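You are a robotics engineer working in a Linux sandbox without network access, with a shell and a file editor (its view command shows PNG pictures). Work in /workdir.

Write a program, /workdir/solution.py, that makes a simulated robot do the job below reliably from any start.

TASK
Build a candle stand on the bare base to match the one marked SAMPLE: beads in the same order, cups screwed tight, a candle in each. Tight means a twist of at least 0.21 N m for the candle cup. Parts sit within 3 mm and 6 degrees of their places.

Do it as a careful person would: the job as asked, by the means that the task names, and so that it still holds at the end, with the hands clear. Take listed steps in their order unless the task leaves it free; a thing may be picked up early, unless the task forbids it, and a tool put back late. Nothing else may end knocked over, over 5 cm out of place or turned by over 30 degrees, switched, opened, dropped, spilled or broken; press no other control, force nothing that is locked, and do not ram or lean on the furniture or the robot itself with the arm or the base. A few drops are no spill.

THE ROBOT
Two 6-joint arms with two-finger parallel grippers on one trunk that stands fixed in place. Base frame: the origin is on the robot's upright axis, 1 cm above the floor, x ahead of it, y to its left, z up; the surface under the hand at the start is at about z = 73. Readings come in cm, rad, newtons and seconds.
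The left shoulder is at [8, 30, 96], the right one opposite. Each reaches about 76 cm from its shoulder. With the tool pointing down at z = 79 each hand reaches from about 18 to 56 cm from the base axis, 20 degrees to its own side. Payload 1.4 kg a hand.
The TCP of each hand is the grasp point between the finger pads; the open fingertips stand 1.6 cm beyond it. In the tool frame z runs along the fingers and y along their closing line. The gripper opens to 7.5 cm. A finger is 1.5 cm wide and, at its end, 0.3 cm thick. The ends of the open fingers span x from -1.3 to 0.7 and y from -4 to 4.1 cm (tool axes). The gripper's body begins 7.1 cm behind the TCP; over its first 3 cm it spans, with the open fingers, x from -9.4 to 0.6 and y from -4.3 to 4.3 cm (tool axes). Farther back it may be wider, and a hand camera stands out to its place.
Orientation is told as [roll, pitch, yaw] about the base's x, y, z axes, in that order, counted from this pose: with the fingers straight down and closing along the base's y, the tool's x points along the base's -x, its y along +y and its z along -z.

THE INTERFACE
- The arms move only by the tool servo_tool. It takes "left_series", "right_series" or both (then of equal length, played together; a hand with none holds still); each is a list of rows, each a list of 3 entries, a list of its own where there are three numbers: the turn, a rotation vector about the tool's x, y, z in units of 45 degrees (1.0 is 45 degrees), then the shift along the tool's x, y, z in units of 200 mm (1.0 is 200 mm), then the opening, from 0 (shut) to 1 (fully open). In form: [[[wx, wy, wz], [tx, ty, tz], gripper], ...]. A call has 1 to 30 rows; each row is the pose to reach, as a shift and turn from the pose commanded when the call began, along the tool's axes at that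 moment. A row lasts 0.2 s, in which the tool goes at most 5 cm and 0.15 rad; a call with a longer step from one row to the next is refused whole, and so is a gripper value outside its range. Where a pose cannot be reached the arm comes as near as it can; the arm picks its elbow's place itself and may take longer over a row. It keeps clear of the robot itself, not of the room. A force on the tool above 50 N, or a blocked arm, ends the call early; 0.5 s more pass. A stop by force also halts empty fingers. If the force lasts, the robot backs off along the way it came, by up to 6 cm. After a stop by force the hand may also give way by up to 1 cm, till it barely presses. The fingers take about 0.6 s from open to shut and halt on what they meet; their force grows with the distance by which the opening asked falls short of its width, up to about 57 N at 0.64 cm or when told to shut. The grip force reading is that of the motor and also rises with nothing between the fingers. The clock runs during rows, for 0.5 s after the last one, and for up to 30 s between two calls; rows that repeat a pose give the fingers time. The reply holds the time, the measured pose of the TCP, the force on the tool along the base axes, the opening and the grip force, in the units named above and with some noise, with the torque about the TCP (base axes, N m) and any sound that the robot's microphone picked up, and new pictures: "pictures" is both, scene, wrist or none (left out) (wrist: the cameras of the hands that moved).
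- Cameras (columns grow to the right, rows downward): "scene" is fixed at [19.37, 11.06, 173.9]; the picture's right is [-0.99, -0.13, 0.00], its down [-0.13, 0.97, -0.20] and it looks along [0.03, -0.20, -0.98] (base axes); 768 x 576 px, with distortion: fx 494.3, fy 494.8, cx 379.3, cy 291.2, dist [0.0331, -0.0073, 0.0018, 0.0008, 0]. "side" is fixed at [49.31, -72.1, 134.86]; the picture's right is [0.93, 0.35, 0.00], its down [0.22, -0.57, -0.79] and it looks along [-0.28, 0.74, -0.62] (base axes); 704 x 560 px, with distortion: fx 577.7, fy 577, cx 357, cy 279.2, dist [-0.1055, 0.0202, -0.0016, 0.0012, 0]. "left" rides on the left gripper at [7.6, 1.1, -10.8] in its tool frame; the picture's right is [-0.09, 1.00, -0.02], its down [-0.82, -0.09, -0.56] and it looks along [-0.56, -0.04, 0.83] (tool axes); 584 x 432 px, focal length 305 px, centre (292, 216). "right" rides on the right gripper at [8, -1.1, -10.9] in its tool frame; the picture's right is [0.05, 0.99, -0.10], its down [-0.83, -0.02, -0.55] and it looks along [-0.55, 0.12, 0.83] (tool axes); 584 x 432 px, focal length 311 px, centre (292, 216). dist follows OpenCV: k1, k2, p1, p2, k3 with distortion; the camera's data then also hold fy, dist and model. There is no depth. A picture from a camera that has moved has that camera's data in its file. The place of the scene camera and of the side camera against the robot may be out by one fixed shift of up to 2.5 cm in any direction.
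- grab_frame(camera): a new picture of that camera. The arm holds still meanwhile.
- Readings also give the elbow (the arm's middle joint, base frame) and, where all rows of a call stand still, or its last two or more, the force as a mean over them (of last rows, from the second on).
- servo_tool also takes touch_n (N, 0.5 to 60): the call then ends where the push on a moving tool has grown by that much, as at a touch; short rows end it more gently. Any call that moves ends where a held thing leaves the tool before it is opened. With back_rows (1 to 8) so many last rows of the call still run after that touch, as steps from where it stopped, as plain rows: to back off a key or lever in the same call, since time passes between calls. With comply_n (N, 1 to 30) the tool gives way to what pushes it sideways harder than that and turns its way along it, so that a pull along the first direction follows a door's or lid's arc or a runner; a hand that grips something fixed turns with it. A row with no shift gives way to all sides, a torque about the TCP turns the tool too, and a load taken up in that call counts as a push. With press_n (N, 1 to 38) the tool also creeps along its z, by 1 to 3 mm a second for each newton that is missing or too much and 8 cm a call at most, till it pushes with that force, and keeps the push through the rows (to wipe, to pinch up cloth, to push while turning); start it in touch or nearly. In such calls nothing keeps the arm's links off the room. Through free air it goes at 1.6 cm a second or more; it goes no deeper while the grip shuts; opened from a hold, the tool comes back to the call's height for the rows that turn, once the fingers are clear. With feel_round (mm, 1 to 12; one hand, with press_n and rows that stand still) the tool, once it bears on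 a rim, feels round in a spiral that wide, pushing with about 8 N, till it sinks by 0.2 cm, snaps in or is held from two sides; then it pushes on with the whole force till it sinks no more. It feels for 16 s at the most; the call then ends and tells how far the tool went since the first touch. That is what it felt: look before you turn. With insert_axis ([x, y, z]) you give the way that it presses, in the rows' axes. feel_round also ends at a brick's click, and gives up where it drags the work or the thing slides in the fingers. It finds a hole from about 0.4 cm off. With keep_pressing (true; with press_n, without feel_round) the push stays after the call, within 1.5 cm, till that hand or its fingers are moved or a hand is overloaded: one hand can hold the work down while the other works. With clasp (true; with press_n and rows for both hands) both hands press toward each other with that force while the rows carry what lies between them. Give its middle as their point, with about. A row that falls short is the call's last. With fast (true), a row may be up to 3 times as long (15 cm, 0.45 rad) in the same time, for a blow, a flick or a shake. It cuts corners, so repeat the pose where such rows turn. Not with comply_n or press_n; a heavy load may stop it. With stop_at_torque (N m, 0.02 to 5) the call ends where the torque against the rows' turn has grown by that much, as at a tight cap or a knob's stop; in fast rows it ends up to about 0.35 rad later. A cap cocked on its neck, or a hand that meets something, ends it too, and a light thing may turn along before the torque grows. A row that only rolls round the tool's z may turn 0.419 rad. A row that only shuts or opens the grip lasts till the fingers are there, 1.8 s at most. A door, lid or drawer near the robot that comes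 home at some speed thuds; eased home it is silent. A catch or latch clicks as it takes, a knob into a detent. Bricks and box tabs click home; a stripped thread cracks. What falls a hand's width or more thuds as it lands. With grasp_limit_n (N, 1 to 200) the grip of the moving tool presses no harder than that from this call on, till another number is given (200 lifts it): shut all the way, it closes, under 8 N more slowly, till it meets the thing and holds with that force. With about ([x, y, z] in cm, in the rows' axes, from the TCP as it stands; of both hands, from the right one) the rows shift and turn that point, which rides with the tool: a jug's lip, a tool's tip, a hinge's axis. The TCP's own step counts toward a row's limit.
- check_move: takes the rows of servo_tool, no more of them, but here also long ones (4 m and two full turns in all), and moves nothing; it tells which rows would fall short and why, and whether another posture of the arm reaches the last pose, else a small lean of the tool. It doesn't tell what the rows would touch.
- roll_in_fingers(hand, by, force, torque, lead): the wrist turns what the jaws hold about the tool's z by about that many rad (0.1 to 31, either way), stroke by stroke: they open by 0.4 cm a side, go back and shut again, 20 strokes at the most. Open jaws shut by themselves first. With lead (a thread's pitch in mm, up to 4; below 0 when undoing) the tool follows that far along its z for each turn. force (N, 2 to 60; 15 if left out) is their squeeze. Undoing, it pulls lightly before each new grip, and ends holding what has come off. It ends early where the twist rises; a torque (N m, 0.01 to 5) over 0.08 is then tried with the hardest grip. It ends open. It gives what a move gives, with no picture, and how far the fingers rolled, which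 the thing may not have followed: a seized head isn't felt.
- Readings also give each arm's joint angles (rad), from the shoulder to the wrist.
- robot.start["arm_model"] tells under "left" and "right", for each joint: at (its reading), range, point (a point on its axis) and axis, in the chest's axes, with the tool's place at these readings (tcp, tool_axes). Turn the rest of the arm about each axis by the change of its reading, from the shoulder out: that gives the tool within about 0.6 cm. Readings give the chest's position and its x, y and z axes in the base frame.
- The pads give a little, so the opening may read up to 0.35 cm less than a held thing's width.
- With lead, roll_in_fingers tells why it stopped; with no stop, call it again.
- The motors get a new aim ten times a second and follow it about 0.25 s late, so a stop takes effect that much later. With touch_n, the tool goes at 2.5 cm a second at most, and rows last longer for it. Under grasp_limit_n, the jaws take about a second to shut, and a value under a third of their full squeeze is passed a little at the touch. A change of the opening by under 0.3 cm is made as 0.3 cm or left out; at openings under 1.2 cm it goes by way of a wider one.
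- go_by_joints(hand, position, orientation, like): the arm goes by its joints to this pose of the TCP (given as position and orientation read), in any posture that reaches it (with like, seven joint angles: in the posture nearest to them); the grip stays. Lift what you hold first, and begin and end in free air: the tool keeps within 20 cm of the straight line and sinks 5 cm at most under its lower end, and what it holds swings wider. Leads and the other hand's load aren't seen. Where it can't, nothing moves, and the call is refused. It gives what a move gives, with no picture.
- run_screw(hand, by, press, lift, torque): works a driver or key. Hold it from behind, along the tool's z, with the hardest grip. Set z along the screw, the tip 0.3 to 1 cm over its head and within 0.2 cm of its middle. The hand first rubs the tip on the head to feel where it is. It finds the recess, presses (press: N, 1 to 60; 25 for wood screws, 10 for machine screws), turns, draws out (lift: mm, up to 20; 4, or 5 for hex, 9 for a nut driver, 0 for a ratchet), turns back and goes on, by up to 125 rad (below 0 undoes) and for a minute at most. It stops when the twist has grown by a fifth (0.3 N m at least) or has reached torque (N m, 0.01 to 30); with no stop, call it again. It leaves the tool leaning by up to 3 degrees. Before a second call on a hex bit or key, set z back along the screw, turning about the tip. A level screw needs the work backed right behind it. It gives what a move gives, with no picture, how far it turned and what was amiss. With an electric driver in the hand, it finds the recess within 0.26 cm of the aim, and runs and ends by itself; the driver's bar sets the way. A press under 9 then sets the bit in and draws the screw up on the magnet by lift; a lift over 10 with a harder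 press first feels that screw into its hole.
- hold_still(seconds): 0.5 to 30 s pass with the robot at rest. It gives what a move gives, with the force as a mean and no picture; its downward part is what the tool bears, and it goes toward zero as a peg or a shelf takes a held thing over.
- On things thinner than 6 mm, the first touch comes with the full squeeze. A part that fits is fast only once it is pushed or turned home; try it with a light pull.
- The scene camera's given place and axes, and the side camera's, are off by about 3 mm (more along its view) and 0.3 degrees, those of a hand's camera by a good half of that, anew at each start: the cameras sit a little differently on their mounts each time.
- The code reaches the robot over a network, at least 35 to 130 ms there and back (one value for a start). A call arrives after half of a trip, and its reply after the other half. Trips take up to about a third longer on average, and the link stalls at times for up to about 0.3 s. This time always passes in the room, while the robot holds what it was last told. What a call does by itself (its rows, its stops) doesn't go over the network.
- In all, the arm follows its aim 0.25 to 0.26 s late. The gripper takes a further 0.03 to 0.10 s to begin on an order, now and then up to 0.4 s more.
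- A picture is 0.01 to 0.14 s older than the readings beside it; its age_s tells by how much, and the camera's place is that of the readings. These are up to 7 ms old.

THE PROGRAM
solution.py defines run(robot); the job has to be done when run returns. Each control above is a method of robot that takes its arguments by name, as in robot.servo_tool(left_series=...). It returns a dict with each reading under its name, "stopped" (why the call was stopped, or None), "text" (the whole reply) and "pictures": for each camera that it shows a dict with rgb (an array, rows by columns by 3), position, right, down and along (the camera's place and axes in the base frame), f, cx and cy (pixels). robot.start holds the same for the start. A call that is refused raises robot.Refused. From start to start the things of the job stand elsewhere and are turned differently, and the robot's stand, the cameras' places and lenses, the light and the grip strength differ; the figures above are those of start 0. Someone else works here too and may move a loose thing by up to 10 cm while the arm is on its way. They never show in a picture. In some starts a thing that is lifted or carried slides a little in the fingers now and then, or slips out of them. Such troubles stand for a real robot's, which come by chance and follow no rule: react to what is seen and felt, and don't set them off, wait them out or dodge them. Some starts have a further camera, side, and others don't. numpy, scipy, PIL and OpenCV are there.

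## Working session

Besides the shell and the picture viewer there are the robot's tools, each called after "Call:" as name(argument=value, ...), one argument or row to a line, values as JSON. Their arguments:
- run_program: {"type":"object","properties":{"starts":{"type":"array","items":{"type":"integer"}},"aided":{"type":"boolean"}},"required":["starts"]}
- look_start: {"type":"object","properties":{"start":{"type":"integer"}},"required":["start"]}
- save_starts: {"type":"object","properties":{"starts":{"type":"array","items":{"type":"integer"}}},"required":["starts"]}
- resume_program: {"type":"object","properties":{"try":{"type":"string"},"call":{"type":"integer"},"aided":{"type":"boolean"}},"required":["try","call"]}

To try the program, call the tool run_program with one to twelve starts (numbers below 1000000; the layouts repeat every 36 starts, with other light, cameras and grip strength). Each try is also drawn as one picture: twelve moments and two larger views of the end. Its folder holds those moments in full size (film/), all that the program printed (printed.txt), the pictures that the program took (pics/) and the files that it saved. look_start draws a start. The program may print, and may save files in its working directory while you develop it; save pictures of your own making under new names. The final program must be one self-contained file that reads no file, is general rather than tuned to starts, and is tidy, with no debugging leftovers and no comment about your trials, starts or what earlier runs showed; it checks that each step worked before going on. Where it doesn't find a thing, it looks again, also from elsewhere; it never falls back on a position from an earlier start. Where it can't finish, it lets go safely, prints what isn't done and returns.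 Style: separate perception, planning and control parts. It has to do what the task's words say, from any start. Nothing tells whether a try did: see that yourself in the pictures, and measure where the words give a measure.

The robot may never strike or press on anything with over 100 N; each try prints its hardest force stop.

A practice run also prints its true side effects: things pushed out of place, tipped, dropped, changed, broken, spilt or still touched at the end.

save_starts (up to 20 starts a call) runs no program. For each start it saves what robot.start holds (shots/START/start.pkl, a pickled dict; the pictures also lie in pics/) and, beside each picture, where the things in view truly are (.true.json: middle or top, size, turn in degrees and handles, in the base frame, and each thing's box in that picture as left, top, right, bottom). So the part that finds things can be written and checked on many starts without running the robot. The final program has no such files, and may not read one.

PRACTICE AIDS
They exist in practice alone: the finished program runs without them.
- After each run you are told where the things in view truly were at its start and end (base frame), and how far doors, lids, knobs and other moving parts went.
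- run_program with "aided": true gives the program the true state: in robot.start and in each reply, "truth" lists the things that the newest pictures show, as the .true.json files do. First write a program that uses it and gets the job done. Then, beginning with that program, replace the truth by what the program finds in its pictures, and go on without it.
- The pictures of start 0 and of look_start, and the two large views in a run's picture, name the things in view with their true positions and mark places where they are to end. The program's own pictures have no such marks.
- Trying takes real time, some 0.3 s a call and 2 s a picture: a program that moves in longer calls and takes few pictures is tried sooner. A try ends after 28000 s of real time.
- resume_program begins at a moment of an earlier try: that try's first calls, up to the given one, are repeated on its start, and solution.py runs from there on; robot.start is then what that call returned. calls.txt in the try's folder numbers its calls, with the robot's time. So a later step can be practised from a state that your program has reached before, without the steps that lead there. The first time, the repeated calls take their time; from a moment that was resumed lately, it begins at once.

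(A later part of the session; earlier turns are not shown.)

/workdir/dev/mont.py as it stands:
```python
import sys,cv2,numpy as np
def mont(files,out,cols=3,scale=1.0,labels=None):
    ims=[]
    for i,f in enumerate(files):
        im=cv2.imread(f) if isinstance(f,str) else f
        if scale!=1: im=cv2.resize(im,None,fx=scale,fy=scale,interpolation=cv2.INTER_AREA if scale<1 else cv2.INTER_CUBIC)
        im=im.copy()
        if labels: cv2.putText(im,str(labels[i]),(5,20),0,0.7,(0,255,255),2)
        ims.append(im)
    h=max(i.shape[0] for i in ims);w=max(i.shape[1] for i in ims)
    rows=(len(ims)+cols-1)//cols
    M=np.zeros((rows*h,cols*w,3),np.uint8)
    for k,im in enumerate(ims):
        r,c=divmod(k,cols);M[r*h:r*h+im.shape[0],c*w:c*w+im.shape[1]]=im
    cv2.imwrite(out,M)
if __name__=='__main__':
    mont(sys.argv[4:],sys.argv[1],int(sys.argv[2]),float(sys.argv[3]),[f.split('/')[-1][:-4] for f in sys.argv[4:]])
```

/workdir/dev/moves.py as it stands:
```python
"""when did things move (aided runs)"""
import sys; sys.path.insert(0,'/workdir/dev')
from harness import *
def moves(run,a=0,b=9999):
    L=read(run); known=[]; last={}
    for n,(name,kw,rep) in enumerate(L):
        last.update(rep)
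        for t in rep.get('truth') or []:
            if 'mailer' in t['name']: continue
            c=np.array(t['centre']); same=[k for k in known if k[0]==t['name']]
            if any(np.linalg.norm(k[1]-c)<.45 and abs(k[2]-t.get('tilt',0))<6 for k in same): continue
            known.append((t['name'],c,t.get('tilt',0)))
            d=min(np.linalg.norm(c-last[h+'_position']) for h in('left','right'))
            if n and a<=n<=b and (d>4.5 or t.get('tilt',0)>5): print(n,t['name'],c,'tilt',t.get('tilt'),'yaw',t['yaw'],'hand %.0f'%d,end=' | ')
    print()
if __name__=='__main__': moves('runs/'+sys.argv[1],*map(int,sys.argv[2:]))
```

View /workdir/runs/026_start23/film.png

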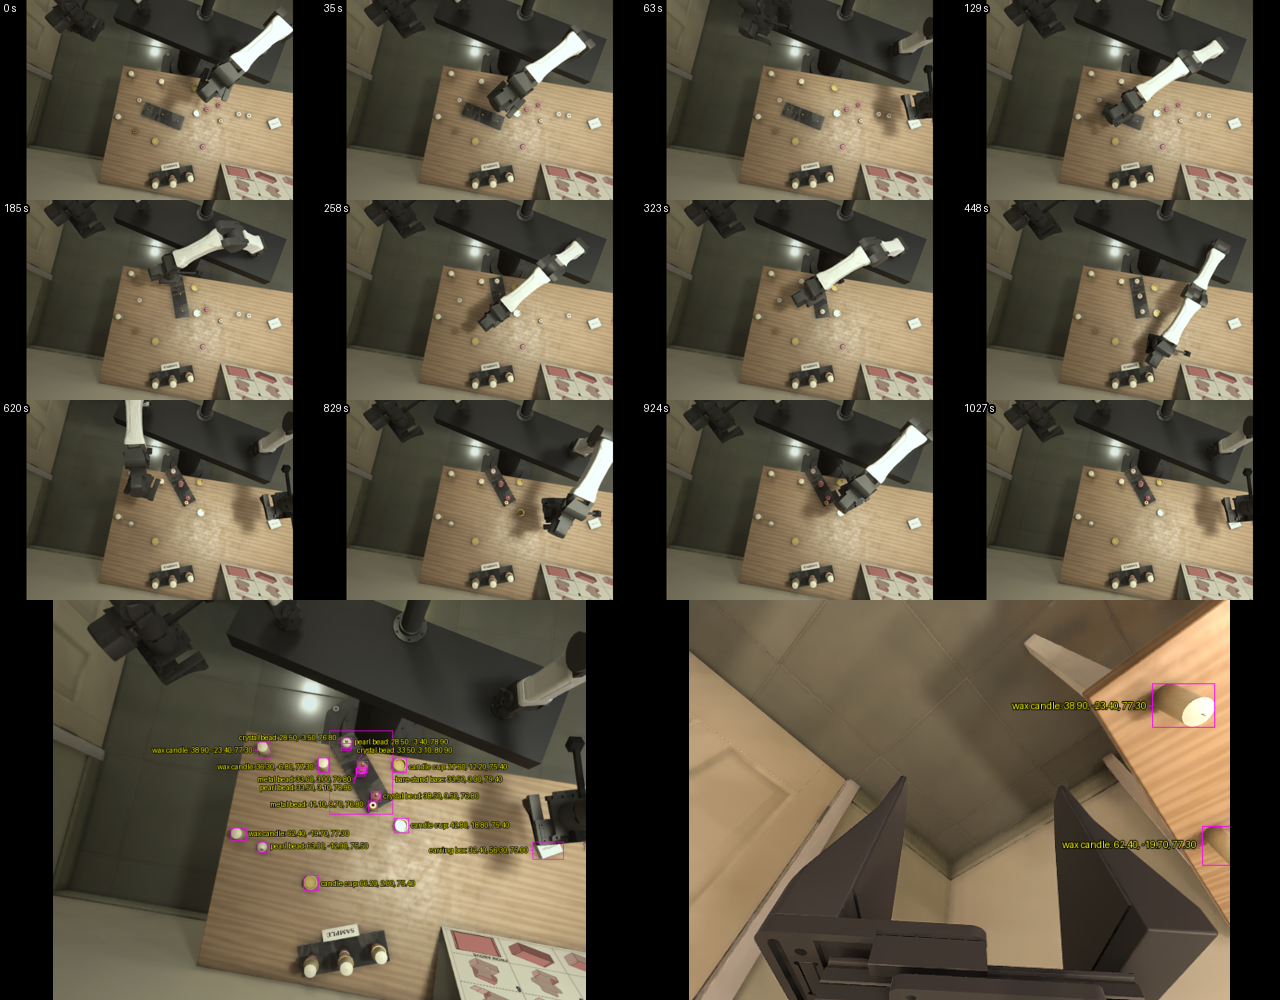

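```bash
cd /workdir && cat src/g_arm.py src/h_job.py
```

```text
class Arm:
    """One arm's moves and looks, in true poses."""

    WIND_UP = np.array([0.02, 0.0, 0.0, 0.0, 0.03, 0.03])  # joint turns that take up the friction one way

    def __init__(self, body, planner):
        self.body, self.planner = body, planner
        self.hand, self.scene, self.chain = planner.hand, planner.scene, planner.chain
        self.load = None
        self.lag = np.zeros(6)  # how far the joints come to rest off their command
        self.play = Pose(np.eye(3), np.zeros(3))  # how far the last view stood off the calibration
        self.last_look = body.pose(self.hand)
        self.idle_twists = [0.1]  # what the wrist reads while it turns a cup that runs freely

    @property
    def pose(self):
        return self.play @ self.scene.calibration.true_pose(self.hand, self.body.pose(self.hand))

    @property
    def width(self):
        return self.body.width(self.hand)

    def told(self, pose):
        return self.planner.told(self.play.inverse() @ pose)

    def aim(self, pose, wind_up=0.0, press=0.0):
        """The command that brings the tool to rest at this pose, or presses it down there (N)."""
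        told = self.told(pose)
        q = self.chain.inverse(told)[0]
        led = q - self.lag + wind_up * self.WIND_UP
        if press:
            led = self.chain.within_limits(led + press * self.chain.give(q), 0.03)
        return self.planner.drawn_in(self.chain.forward(led)[0] @ self.chain.forward(q)[0].inverse() @ told, 0.1, 0.015)

    def command(self, aims, step=3.0, spin=0.14, **options):
        """Goes straight from one command to the next. Returns why the robot stopped, or None."""
        rows = []
        for start, end in itertools.pairwise([self.body.command[self.hand], *aims]):
            distance, angle = start.gap(end)
            count = int(max(distance / step, angle / spin)) + 1
            rows += [start.toward(end, (k + 1) / count) for k in range(count)]
        return self.body.follow(self.hand, rows, **options)

    def move(self, poses, **options):
        stopped = self.command([self.aim(pose) for pose in poses], **options)
        if stopped:
            raise Setback(f"the {self.hand} arm stopped: {stopped}")

    def set_jaws(self, opening, squeeze=200):
        self.command([self.body.command[self.hand]] * 2, opening=opening, grasp_limit_n=squeeze)

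    def travel(self, goal, opening=None):
        """Goes up, across and down to the goal, clear of everything on the table."""
        over_start, over_goal = self.planner.route(self.pose, goal, max(opening or 0, self.width), self.load)
        self.move([over_start, over_start, *self.planner.swing(over_start, over_goal), over_goal, goal],
                  step=3.8, opening=opening)

    def learn_lag(self, goal, gain):
        miss = self.chain.inverse(self.body.pose(self.hand))[0] - self.chain.inverse(self.told(goal))[0]
        self.lag = np.clip(self.lag + gain * miss, -0.12, 0.12)

    def settle(self, goal, tolerance, tries=4):
        """Comes down on the goal, always the same way, till the fingertips rest within tolerance."""
        above = goal.shifted(1.8 * UP)
        for attempt in range(tries):
            stopped = self.command([self.aim(above), self.aim(above, 1), self.aim(above, 1), self.aim(above),
                                    self.aim(goal)], step=1.0)
            if stopped:
                raise Setback(f"the {self.hand} arm stopped: {stopped}")
            miss = self.pose.to_world(2 * UP) - goal.to_world(2 * UP)
            if norm(miss) > 3.5:
                raise Setback(f"the {self.hand} hand doesn't get to its place")
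            self.learn_lag(goal, 0.5 if attempt else 0.7)
            log('    settle', miss, self.lag / DEG)  #DBG
            if norm(miss * [1, 1, 0.5]) < tolerance:
                break

    def snap(self):
        view = View(self.body.picture(self.hand), self.hand, self.body.mounts[self.hand], self.body.joints(self.hand))
        view.true_tool, view.pose = self.pose, self.scene.calibration.camera_on(self.pose, view)
        return view

    def look(self, base_shift=0.0, pivot=None):
        """Takes a view into the scene. Returns it, and how well each known thing showed."""
        view = self.snap()
        distance, angle = view.tool.gap(self.last_look)
        if self.load and self.load.kind in SHAPES:
            self.track_load(view)
        self.hide_hand(view)
        scores = self.scene.update(view, distance > 4 or angle > 15 * DEG, base_shift, pivot)
        self.last_look = view.tool
        self.play = view.true_tool @ self.scene.calibration.true_pose(self.hand, view.tool).inverse()
        probe('look', self, view, scores)  #DBG
        return view, scores

    def hide_hand(self, view):
        view.cover_shelf(self.chain.shelf)
        view.cover_fingers(self.width)
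        if self.load:
            hull = 1.06 * load_balls(self.load.kind, self.scene.scale)[:, :3]
            view.cover((view.true_tool @ self.load.pose).to_world(hull))

    def track_load(self, view):
        """Notes where the part in the hand sits, if it has slid or swung between the fingers."""
        load = self.load
        (slid, slide), (swung, swing) = (match_held(view, SHAPES[load.kind], load.pose, self.scene.scale, freely)
                                         for freely in (False, True))
        if swing.score > max(0.36, slide.score + 0.15) and (slide.score < 0.25 or swung.gap(load.pose)[1] > 5 * DEG):
            log('  SWUNG', swung.p - load.pose.p, turn_vector(swung.R @ load.pose.R.T) / DEG, swing.score)  #DBG
            load.pose = swung
        elif slide.score > 0.27 and norm(slid.p - load.pose.p) > 0.15:
            log('  SLID', slid.p - load.pose.p, '%.2f' % slide.score)  #DBG
            load.pose = slid

    def holds(self, kind):
        """Whether the shut fingers stand as far apart as such a thing is wide."""
        if kind == "base":
            return 0.12 < self.width < 0.8
        return -0.5 < self.width - 2 * self.scene.scale * SHAPES[kind].radius < 0.25

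    def shows(self, target):
        """Looks whether the target is at its spot. The parts round it have to be at theirs."""
        scene, (view, scores) = self.scene, self.look()
        for part in scene.parts:
            foot = scene.foot(part.spot)
            missing = part is not target and scores[part] is not None and scores[part] < 0.16 and part.score > 0.4
            if missing and norm(view.pose.p - foot) < 32 and not part.lying:
                if in_plain_sight(view.pose.p, foot, part.shape.height, scene.posts([part])):
                    raise Setback(f"a {part.kind} is not where it was")
        return (scores[target] or 0) > 0.28

    def shows_from_afar(self, target):
        self.travel(self.planner.outlook(target.spot.xy), FULL_OPENING)
        return self.shows(target)

    def pick(self, part, grasp):
        """Takes a part off the table and notes how it sits between the fingers."""
        scene, opening = self.scene, opening_for(part.kind, self.scene.scale)
        reach = grasp.p - scene.foot(part.spot)
        hover = self.planner.hover(grasp, 9.0 - reach[2])
        self.travel(hover, opening)
        if not self.shows(part):
            if not self.shows_from_afar(part):
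                raise Setback(f"the {part.kind} is not where it was")
            self.travel(hover, opening)
        for tolerance in (0.25, 0.15, 0.15):
            self.settle(Pose(grasp.R, scene.foot(part.spot) + reach), tolerance, 3)
            self.shows(part)
            if norm(self.pose.p - scene.foot(part.spot) - reach) < 0.22:
                break
        self.set_jaws(0.0, SQUEEZES[part.kind])
        scene.parts.remove(part)
        log('  width %.2f' % self.width)  #DBG
        if not self.holds(part.kind):
            raise Setback(f"the fingers missed the {part.kind}")
        self.command([self.body.command[self.hand].shifted(0.6 * grasp.R[2, 2] ** 3 * UP)])
        view = self.snap()
        foot, match = match_standing(view, part.shape, scene.foot(part.spot), scene.scale, 0.4)
        if match.score < 0.25 and part.kind in BEAD_TINTS and not part.lying and grasp.R[2, 2] < -0.99:
            raise Setback(f"the {part.kind} doesn't stand upright")
        if match.score > 0.33:
            part.spot = Spot(foot[:2], part.spot.yaw)
        rise = (foot[2] - scene.table) * (match.score > 0.33)
        self.load = Load(part.kind, self.pose.inverse() @ scene.pose_of(part).shifted(rise * UP))
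        probe('look', self, view, {})  #DBG
        log('  held', self.load.pose.p, '%.2f' % match.score)  #DBG

    def let_go(self, rise):
        """Opens the fingers and draws them straight up."""
        here = self.pose
        self.set_jaws(self.width + 1.9)
        self.load = None
        self.move([here.shifted(rise * UP)], step=1.5)

    def withdraw(self, height):
        """Rises clear of the work. Keeps hold of a loose part, and lets go of anything else."""
        if self.load and not self.holds(self.load.kind):
            self.load = None
        if self.load and self.load.kind == "base":
            self.command([self.aim(self.pose.shifted((self.scene.table - (self.pose @ self.load.pose).p[2]) * UP))], 0.5)
            self.load, self.lag = None, np.zeros(6)
        if not self.load and self.body.opening[self.hand] < self.width - 0.1:
            self.command([self.aim(self.pose)])
            self.set_jaws(self.width + 1.9)
        way = [self.pose.shifted(rise * UP) for rise in np.arange(0, max(height - self.pose.p[2], 0) + 1, 1.9)]
        if self.command([self.aim(pose) for pose in way], 2.0):
            upright = Pose(attitude(self.planner.azimuth(self.pose.p)), way[-1].p)
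            self.body.go_by_joints(self.hand, self.planner.drawn_in(upright, 2.0))
        self.lag = np.zeros(6)

    def go_to_rest(self):
        """Swings out of the way, from high above the table."""
        if self.command([self.aim(pose) for pose in self.planner.swing(self.pose, self.planner.rest)], step=3.8):
            self.body.go_by_joints(self.hand, self.planner.rest)

    def put(self, place, lying=False):
        """Sets the part in the hand down on the table."""
        scene, kind = self.scene, self.load.kind

        def load():
            return self.load.laid(scene.scale) if lying else self.load

        def placing():
            if pose := self.planner.placing(load(), place, opening_for(kind, scene.scale), scene.posts()):
                return pose.shifted((scene.table - place[2]) * UP)
            raise Setback(f"there is no room to put the {kind} down")

        self.travel(placing().shifted(4 * UP))
        self.look()
        pose = placing()
        self.settle(pose.shifted(0.4 * UP), 0.25, 2)
        self.move([pose.shifted(-0.12 * UP)], step=0.3)
        rest = self.pose @ load().pose
        part = Part(kind, Spot(rest.p[:2], bearing(rest.R[:, 0])), lying)
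        self.let_go(4.0)
        scene.parts.append(part)
        if not (self.shows(part) or self.shows_from_afar(part)):
            raise Setback(f"the {kind} doesn't stand where it was put")

    def move_base(self, grasp, site):
        """Carries the base by its middle rod to the site."""
        scene = self.scene
        hold = scene.calibration.frame(scene.base).inverse() @ grasp
        self.travel(self.planner.hover(grasp, 5.0), opening_for("base", 1))
        for tolerance in (0.25, 0.15):
            if (self.look()[1][scene.base] or 0) < 0.35:
                raise Setback("the base is not where it was")
            self.settle(scene.calibration.frame(scene.base) @ hold, tolerance, 3)
        self.set_jaws(0.0)
        log('  width %.2f' % self.width)  #DBG
        if not 0.12 < self.width < 0.8:
            raise Setback("the fingers missed the rod")
        start, end = (scene.calibration.frame(spot) @ hold for spot in (scene.base, site))
        scene.base, self.load, unloaded = None, Load("base", hold.inverse()), self.lag
        for _ in range(7):
            self.move([start.shifted(2 * UP)], step=1.0)
            self.learn_lag(start.shifted(2 * UP), 0.9)
            log('    lift', self.pose.p - start.p, self.lag / DEG)  #DBG
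            if self.pose.p[2] > start.p[2] + 1.2:
                break
        self.travel(end.shifted(2.5 * UP))
        self.learn_lag(end.shifted(2.5 * UP), 0.9)
        log('    there', self.pose.p - end.p, self.lag / DEG)  #DBG
        self.move([end], step=0.5)
        self.lag = unloaded
        self.move([end], step=0.5)
        log('    down', self.pose.p - end.p)  #DBG
        frame = self.pose @ self.load.pose
        self.let_go(5.5)
        scene.base = Spot(frame.p[:2], bearing(frame.R[:, 0]))
        self.travel(self.planner.outlook(site.xy), FULL_OPENING)
        if (self.look(1.5)[1][scene.base] or 0) < 0.3:
            raise Setback("the base doesn't stand where it was put")


class Wrench:
    """A hand that has hold of a cup on its rod. It presses the cup down and turns it clockwise.

    The press lets the table's friction keep the base from turning along.
    """

    # twists in N m beyond the wrist's own friction; the task's measure is 0.21, the rest is reserve
    SEATED, TIGHT, AMPLE = 0.11, 0.255, 0.34

    def __init__(self, arm, axis, sweep):
        self.arm, self.start, self.axis, self.sweep = arm, arm.pose, axis, sweep
        self.angle = self.depth = self.force = 0.0

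    def _aim(self, angle):
        swing = turn(-angle * UP)
        return self.arm.aim(Pose(swing, self.axis - swing @ self.axis - self.depth * UP) @ self.start, press=self.force)

    def bear_down(self, force, depth=0.0):
        """Commands that force, with the hand that far below where it took hold."""
        self.force, self.depth = force, depth
        self.arm.command([self._aim(self.angle)], step=1.2, spin=0.06)

    def press(self, force):
        for _ in range(4):
            missing = force - self.arm.body.push(self.arm.hand)
            if abs(missing) < 2.5:
                break
            self.bear_down(np.clip(self.force + missing, 0, force + 8))
        probe('cup', 'press', self)  #DBG

    def turn_to(self, angle, **options):
        """Returns whether the turn was stopped on the way."""
        angles = np.linspace(self.angle, angle, min(int((angle - self.angle) / 0.11) + 2, Body.MOST_ROWS + 1))
        stopped = self.arm.command([self._aim(each) for each in angles[1:]], **options)
        turned = angle_about(UP, self.arm.pose.R[:, 0], self.start.R[:, 0])
        self.angle = wrap(turned - np.pi / 2) + np.pi / 2 if stopped else angle
        probe('cup', 'stop' if stopped else 'turn', self)  #DBG
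        if stopped:
            self.bear_down(self.force, self.depth)
        return bool(stopped)

    def has_caught(self):
        """Turns the cup into its thread and tries with a light pull whether it holds."""
        self.bear_down(0.0, 1.0)
        self.turn_to(self.sweep, stop_at_torque=0.25)
        low = self.arm.pose.p[2]
        self.bear_down(0.0, self.start.p[2] - low - 1.1)
< truncated lines 303-342 >
...ew, scores = self.arm.look(shift, pivot)
        if (scores[self.scene.base] or 0) < 0.27:
            raise Setback("the base is not where it was")
        return view

    def over(self, load, point, yaw, height):
        """The tool's pose that has the load's foot that high over a point of the stand."""
        return self.planner.placings(load, self.scene.on_stand(self.scene.base, point) + height * UP, [yaw])[yaw]

    def stroke(self, load, rod):
        """The yaw at which a turn of a cup begins, and the angle that it can sweep."""
        ends = self.planner.stroke_range(load, rod)
        if ends is None:
            raise Setback("there is no room to turn the cup")
        return ends[0], (ends[0] - ends[1]) * DEG

    def insert(self, mouth, yaw, least_depth, accept=lambda: True):
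        """Brings the part in the hand onto a rod's tip, or into a cup."""
        arm, scene, load = self.arm, self.scene, self.arm.load

        def offset():
            return self.over(load, mouth, yaw, 0).R.T @ ((arm.pose @ load.pose).p - scene.on_stand(scene.base, mouth))

        def look():
            self.sight_base()
            if not arm.holds(load.kind):
                raise Setback(f"the {load.kind} has left the fingers")
            if load.pose.R[2, 2] > -np.cos(12 * DEG):
                raise Setback(f"the {load.kind} has swung in the fingers")

        arm.travel(self.over(load, mouth, yaw, 3.2))
        look()
        depths = []
        for steps in self.TRIES:
            aside = 0.13 * np.r_[steps, 0]
            for _ in range(3):
                goal = self.over(load, mouth, yaw, 0.45)
                arm.settle(goal.shifted(goal.R @ aside), 0.07, 5)
                look()
                log('   poised', offset())  #DBG
                if norm((offset() - aside)[:2]) < 0.09:
                    break
            poised = arm.pose
            step_down = arm.aim(poised.shifted((offset()[2] - 0.85) * UP)) @ arm.aim(poised).inverse()
            arm.command([step_down @ arm.body.command[arm.hand]], step=0.35)
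            before = offset()  #DBG
            look()
            log('  peck', load.kind, before, offset())  #DBG
            depths.append(offset()[2])
            if depths[-1] > min(least_depth, min(depths) + least_depth + 0.15) and accept():
                return
            arm.move([arm.pose.shifted(2 * UP), *self.planner.swing(arm.pose.shifted(2 * UP), poised.shifted(UP))], step=0.7)
        raise Setback(f"the {load.kind} doesn't go on")

    def stack(self, rod):
        """Leads the bead in the hand down the rod, or stands the candle in the rod's cup."""
        arm, scene, load = self.arm, self.scene, self.arm.load
        level, yaw = len(scene.stacks[rod]), self.planner.stacking_yaw(load, rod)
        mouth = mouth_of(rod, level)
        self.insert(mouth, yaw, 0.45)
        way = scene.scale * (mouth - seat_of(rod, level))[2]
        way = min(way + (0.6 if load.kind == "candle" else -0.1), LONGEST_PASS)
        arm.move([self.over(load, mouth, yaw, -depth) for depth in np.linspace(0.85, way, int(way) + 1)[1:]], step=1.0)
        log('  lowered', arm.pose.p - self.over(load, mouth, yaw, -way).p)  #DBG
        arm.let_go(way + 2.5)

    def start_cup(self, rod):
        """Sets the cup in the hand on the rod and turns it till its thread has caught."""
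        arm, mouth = self.arm, mouth_of(rod, ROD_BEADS[rod])
        yaw, sweep = self.stroke(arm.load, rod)
        self.insert(mouth, yaw, 0.12, lambda: Wrench(arm, self.scene.on_stand(self.scene.base, mouth), sweep).has_caught())
        arm.move([arm.pose])
        arm.let_go(3.5)

    def is_on(self, rod, kind):
        """Looks, from several sides if need be, whether a part of that kind tops the rod's stack."""
        arm, scene = self.arm, self.scene
        level = len(scene.stacks[rod])
        load = Load(kind, self.planner.grip_pose(kind, np.zeros(3), 0.0, 0.0).inverse())
        for yaw in (None, 30, -30):
            if yaw is not None:
                arm.travel(self.planner.drawn_in(self.over(load, mouth_of(rod, level), yaw, 5.0)))
            score = scene.sight_stacked(self.sight_base(), rod, level, kind)
            log('  on %s %.2f' % (kind, score))  #DBG
            if score > 0.3:
                return True
        return False

    def tighten(self, rod):
        """Screws the rod's cup down, stroke by stroke, till it is tight."""
        arm, scene, seat = self.arm, self.scene, seat_of(rod, ROD_BEADS[rod])
        cup = Load("cup", self.planner.grip_pose("cup", np.zeros(3), 0.0, 0.0).inverse())
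        yaw, sweep = self.stroke(cup, rod)
        arm.travel(self.over(cup, seat, yaw, 3.0), opening_for("cup", scene.scale))
        self.sight_base(1.0)
        slips = 0
        for _ in range(int(1800 * DEG / sweep) + 2):
            arm.settle(self.over(cup, seat, yaw, 0.1), 0.18, 2)
            arm.set_jaws(0.0)
            if not arm.holds("cup"):
                raise Setback("the fingers missed the cup")
            wrench = Wrench(arm, scene.on_stand(scene.base, seat), sweep)
            twist = wrench.run_down()
            wrench.angle -= 3 * DEG * (twist > 0)
            wrench.bear_down(0.0)
            if twist > Wrench.TIGHT:
                arm.let_go(4.0)
                return
            arm.set_jaws(opening_for("cup", scene.scale))
            yaws = np.linspace(yaw - wrench.angle / DEG, yaw, 12)
            arm.move([self.over(cup, seat, each, 0.3) for each in yaws], spin=0.4, fast=True)
            self.sight_base(1.0, rod if twist else None)
            slips += twist > 0
            if slips > 1:
                raise Setback("the base turns along before the cup is tight")
        raise Setback("the cup doesn't come tight")
class Job:
    """Takes the steps that the stand still needs, and looks again after each setback."""

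    # azimuth, distance from the shoulder, height, lean and yaw of each hand for the survey
    OUTLOOKS = ((50, 24, 98, 0, -100), (36, 31, 98, 5, 10), (-15, 21, 98, 0, 100), (-35, 33, 98, 0, 70),
                (-52, 26, 98, 0, 15), (-22, 24, 98, 0, -20), (9, 26, 98, 0, 0), (-18, 34, 98, 5, 5),
                (-48, 38, 98, 10, 0), (-32, 42, 98, 18, 10), (-28, 50, 101, 24, -45), (-2, 50, 101, 24, 0),
                (22, 44, 98, 15, -10), (13, 36, 98, 6, -10), (4, 32, 98, 0, -70))
    PATIENCE = 5  # setbacks without any progress

    def __init__(self, robot):
        self.body, self.troubles = Body(robot), (Setback, robot.Refused)
        self.scene = Scene(self.body.chains, 74.0)
        self.planners = {hand: ArmPlanner(hand, self.scene, self.body.mounts[hand]) for hand in HANDS}
        self.arms = {hand: Arm(self.body, self.planners[hand]) for hand in HANDS}
        self.wanted = self.builder = self.active = None
        self.surveys = 0
        self.tight = set()  # rods whose cups are tight
        self.offered = None  # (rod, kind, surveys so far) of a part on its way to a rod, till it is seen there

    def use(self, hand):
        """The arm of that hand, once the other one is out of the way."""
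        if self.active and self.active.hand != hand:
            self.active.travel(self.active.planner.rest)
        self.active = self.arms.get(hand)
        return self.active

    def loaded(self):
        """An arm that holds a part, or None."""
        return next((arm for arm in self.arms.values() if arm.load), None)

    def clear_hands(self):
        for arm in self.arms.values():
            arm.withdraw(97)
        for arm in self.arms.values():
            arm.go_to_rest()
        self.active = None

    def look_around(self):
        """Views of the whole table from both hands, from somewhat different places each time."""
        self.clear_hands()
        views, change = [], (0, 1, -1)[self.surveys % 3]
        self.surveys += 1
        for arm in self.arms.values():
            for azimuth, distance, height, lean, yaw in self.OUTLOOKS:
                goal = arm.planner.polar(azimuth + 4 * change, distance, height, lean, yaw + 12 * change)
                arm.move(arm.planner.swing(arm.pose, goal), step=3.8, opening=None if arm.load else FULL_OPENING)
                views.append(arm.snap())
                arm.hide_hand(views[-1])
            arm.go_to_rest()
        return views

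    def survey(self):
        scene, views = self.scene, self.look_around()
        if self.wanted is None:
            scene.calibrate(views)
            scene.survey(views)
            beads = scene.read_sample(views)
            if not all(itertools.chain(*beads)):
                raise Setback("the sample's beads couldn't all be seen")
            self.wanted = [stack + ["cup", "candle"] for stack in beads]
        else:
            needed = [step for _, step in self.steps_left() if step in SHAPES]
            if self.loaded() and self.loaded().load.kind in needed:
                needed.remove(self.loaded().load.kind)
            scene.survey(views, needed)
        probe('survey', self)  #DBG

    def put_aside(self, arm):
        """Stands a part that is still in the hand on a free place, to take it afresh."""
        scene, planner = self.scene, arm.planner
        near = Part(arm.load.kind, Spot(planner.polar(-10, 35, 0).p[:2]))
        for place in free_places(planner, planner, near)[:40]:
            if planner.placing(arm.load, place, opening_for(near.kind, scene.scale), scene.posts()):
                return self.use(arm.hand).put(place)
        raise Setback(f"there is no room to put the {near.kind} down")

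    def fetch(self, part, planner, keep_off=None):
        plan = plan_fetch(self.planners, planner, part, keep_off)
        if plan is None:
            raise Setback(f"no hand can get at the {part.kind}")
        part.spot.yaw = plan.yaw
        log('FETCH', part.kind, part.lying, plan.lying, plan.hand, part.spot.xy, plan.place, 'lean %.0f' % (np.arccos(min(1, -plan.grasp.R[2, 2])) / DEG))  #DBG
        self.use(plan.hand).pick(part, plan.grasp)
        self.active.put(plan.place, plan.lying)

    def site_base(self):
        """Has the base stand where one arm can work on all of its rods."""
        scene = self.scene
        for planner, site in base_sites(self.planners)[:30]:
            if site is scene.base:
                self.builder = Builder(self.arms[planner.hand])
                return
            if plan_base_move(self.planners, site):
                for part in [part for part in scene.parts if plate_distance(site, part.spot.xy) < 3.3]:
                    self.fetch(part, planner, site)
                hand, grasp = plan_base_move(self.planners, site)
                log('BASE', hand, scene.base, site, 'lean %.0f' % (np.arccos(min(1, -grasp.R[2, 2])) / DEG))  #DBG
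                self.use(hand).move_base(grasp, site)
                return
        raise Setback("the base can't be brought within reach")

    def steps_left(self):
        """(rod, step) still to do: beads, cups, then candles, the middle rod last."""
        steps = []
        for rod in (0, 2, 1):
            kinds = self.wanted[rod][len(self.scene.stacks[rod]):]
            steps += [(rod, step) for step in kinds[:-1] + ["tighten"] * (rod not in self.tight) + kinds[-1:]]
        return sorted(steps, key=lambda step: (step[1] == "candle", step[1] in ("cup", "tighten")))

    def candidates(self, kind):
        """The loose parts of a kind, the nearest first; faint ones only if they are needed."""
        needed = sum(step == kind for _, step in self.steps_left())
        parts = sorted((part for part in self.scene.parts if part.kind == kind), key=lambda part: -part.score)
        return sorted(parts[:needed] + [part for part in parts[needed:] if part.score > 0.5],
                      key=lambda part: self.builder.planner.distance(part.spot.xy))

    def add_part(self, rod, kind):
        """Sets a part on the rod, or brings one within the builder's reach."""
        planner, parts = self.builder.planner, self.candidates(kind)
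        if not parts:
            raise Setback(f"no {kind} was found")
        for part in parts:
            if grasp := plan_grasp(planner, part):
                break
        else:
            return self.fetch(parts[0], planner)
        log('ADD', rod, kind, planner.hand, part.spot.xy, 't %.0f' % self.body.reading['t'])  #DBG
        self.use(planner.hand).pick(part, grasp)
        self.offered = rod, kind, self.surveys
        if kind == "cup":
            self.builder.start_cup(rod)
        else:
            self.builder.stack(rod)

    def check_offered(self):
        rod, kind, surveys = self.offered
        self.use(self.builder.arm.hand)
        seen, self.offered = self.builder.is_on(rod, kind), None
        if seen:
            self.scene.stacks[rod].append(kind)
        elif surveys == self.surveys:
            raise Setback(f"the {kind} isn't on its rod")

    def tighten(self, rod):
        self.use(self.builder.arm.hand)
        self.builder.tighten(rod)
        self.tight.add(rod)
        self.builder.sight_base(1.0, rod)

    def take_step(self):
        """Does the next thing that is to be done. Returns False when there is none."""
        probe('step', self)  #DBG
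        if self.loaded():
            self.offered = None
            self.put_aside(self.loaded())
        elif self.offered:
            self.check_offered()
        elif not self.builder:
            self.site_base()
        elif not self.steps_left():
            return False
        elif self.steps_left()[0][1] == "tighten":
            self.tighten(self.steps_left()[0][0])
        else:
            self.add_part(*self.steps_left()[0])
        return True

    def run(self):
        setbacks = collections.Counter()
        while max(setbacks.values(), default=0) < self.PATIENCE:
            try:
                self.survey()
                while self.take_step():
                    pass
                break
            except self.troubles as setback:
                print(f"Looking again: {setback}.")
                log('SETBACK', setback)  #DBG
                setbacks[len(self.tight) + sum(map(len, self.scene.stacks))] += 1
        self.finish()

    def finish(self):
        """Leaves the hands empty and clear of the work, and tells what isn't done."""
        for _ in range(3):
            with contextlib.suppress(*self.troubles):
                self.clear_hands()
                if not self.loaded():
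                    break
                self.put_aside(self.loaded())
        if self.wanted is None:
            print("Not done: nothing was built, as the base and the sample could not be made out.")
        elif self.steps_left():
            print("Not done: " + ", ".join(f"{step} (rod {rod + 1})" for rod, step in self.steps_left()) + ".")
        else:
            print("Done: the stand matches the sample.")
        log('LEFT', self.wanted and self.steps_left())  #DBG


def run(robot):
    Job(robot).run()
```

```bash
cd /workdir && cat dev/pm2.py && python3 dev/pm2.py 026_start23 297 301 305 309 312 314 320 324 326 && sed -n 295,328p runs/026_start23/calls.txt | cut -c1-200; python3 dev/moves.py 026_start23 295 321
```

```text
import sys,glob,os,cv2; sys.path.insert(0,'/workdir/dev')
from mont import mont
run='runs/'+sys.argv[1]; N=list(map(int,sys.argv[2:]))
G=[int(l.split()[0]) for l in open(run+'/calls.txt') if 'grab_frame' in l]
F=sorted([f for f in glob.glob(run+'/pics/*.png') if not os.path.basename(f).startswith('000_')],key=lambda f:int(os.path.basename(f).split('_')[0]))
sel=[(n,f) for n,f in zip(G,F) if n in N]
mont([cv2.imread(f) for n,f in sel],'view/a.png',3,1,[n for n,f in sel])
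295 486.4 s servo_tool
296 491.8 s servo_tool
297 491.9 s grab_frame
298 495.6 s servo_tool
299 497.7 s servo_tool
300 499.7 s servo_tool
301 499.7 s grab_frame
302 502.1 s servo_tool
303 504.0 s servo_tool
304 506.0 s servo_tool
305 506.1 s grab_frame
306 508.3 s servo_tool
307 510.3 s servo_tool
308 512.3 s servo_tool
309 512.4 s grab_frame
310 514.5 s servo_tool
311 515.3 s servo_tool
312 515.4 s grab_frame
313 520.2 s servo_tool
314 520.2 s grab_frame
315 523.1 s servo_tool
316 525.0 s servo_tool
317 527.0 s servo_tool
318 528.1 s servo_tool
319 529.5 s servo_tool
320 529.6 s grab_frame
321 536.8 s servo_tool
322 537.6 s servo_tool
323 541.2 s servo_tool
324 541.3 s grab_frame
325 543.8 s servo_tool
326 543.9 s grab_frame
327 545.5 s servo_tool
328 546.4 s servo_tool
313 bare stand base [32.5  7.8 79.4] tilt 0 yaw -111.0 hand 12 | 313 pearl bead [29.6  0.2 78.9] tilt 0 yaw 135.0 hand 20 | 313 metal bead [32.6  7.9 76.8] tilt 0 yaw 61.0 hand 12 | 313 crystal bead [32.5  7.9 80.9] tilt 0 yaw 33.0 hand 12 | 313 crystal bead [29.6  0.2 76.8] tilt 0 yaw -12.0 hand 20 | 313 pearl bead [32.5  7.9 78.9] tilt 0 yaw -131.0 hand 12 | 313 candle cup [28.1 11.8 75.4] tilt 0 yaw 18.0 hand 13 | 313 candle cup [42.8 18.8 75.4] tilt 0 yaw -57.0 hand 5 | 319 bare stand base [31.7  6.9 79.4] tilt 0 yaw -109.0 hand 11 | 319 pearl bead [29.1 -0.8 78.9] tilt 0 yaw 136.0 hand 19 | 319 metal bead [31.8  7.  76.8] tilt 0 yaw 62.0 hand 11 | 319 crystal bead [31.8  7.  80.9] tilt 0 yaw 35.0 hand 11 | 319 crystal bead [29.1 -0.8 76.8] tilt 0 yaw -10.0 hand 19 | 319 pearl bead [31.8  7.  78.9] tilt 0 yaw -129.0 hand 11 | 319 candle cup [27.7 12.2 75.4] tilt 0 yaw 13.0 hand 10 | 321 bare stand base [33.5  3.  79.4] tilt 0 yaw -128.0 hand 44 | 321 crystal bead [38.5  9.5 76.8] tilt 0 yaw 22.0 hand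 41 | 321 pearl bead [28.5 -3.4 78.9] tilt 0 yaw 118.0 hand 41 | 321 metal bead [33.6  3.  76.8] tilt 0 yaw 44.0 hand 45 | 321 pearl bead [ 63.  -12.9  75.5] tilt 126 yaw 84.0 hand 50 | 321 crystal bead [33.5  3.1 80.9] tilt 0 yaw 16.0 hand 44 | 321 metal bead [41.1  9.7 76.8] tilt 0 yaw -24.0 hand 42 | 321 crystal bead [28.5 -3.5 76.8] tilt 0 yaw -29.0 hand 42 | 321 pearl bead [33.5  3.1 78.9] tilt 0 yaw -148.0 hand 44 | 
```

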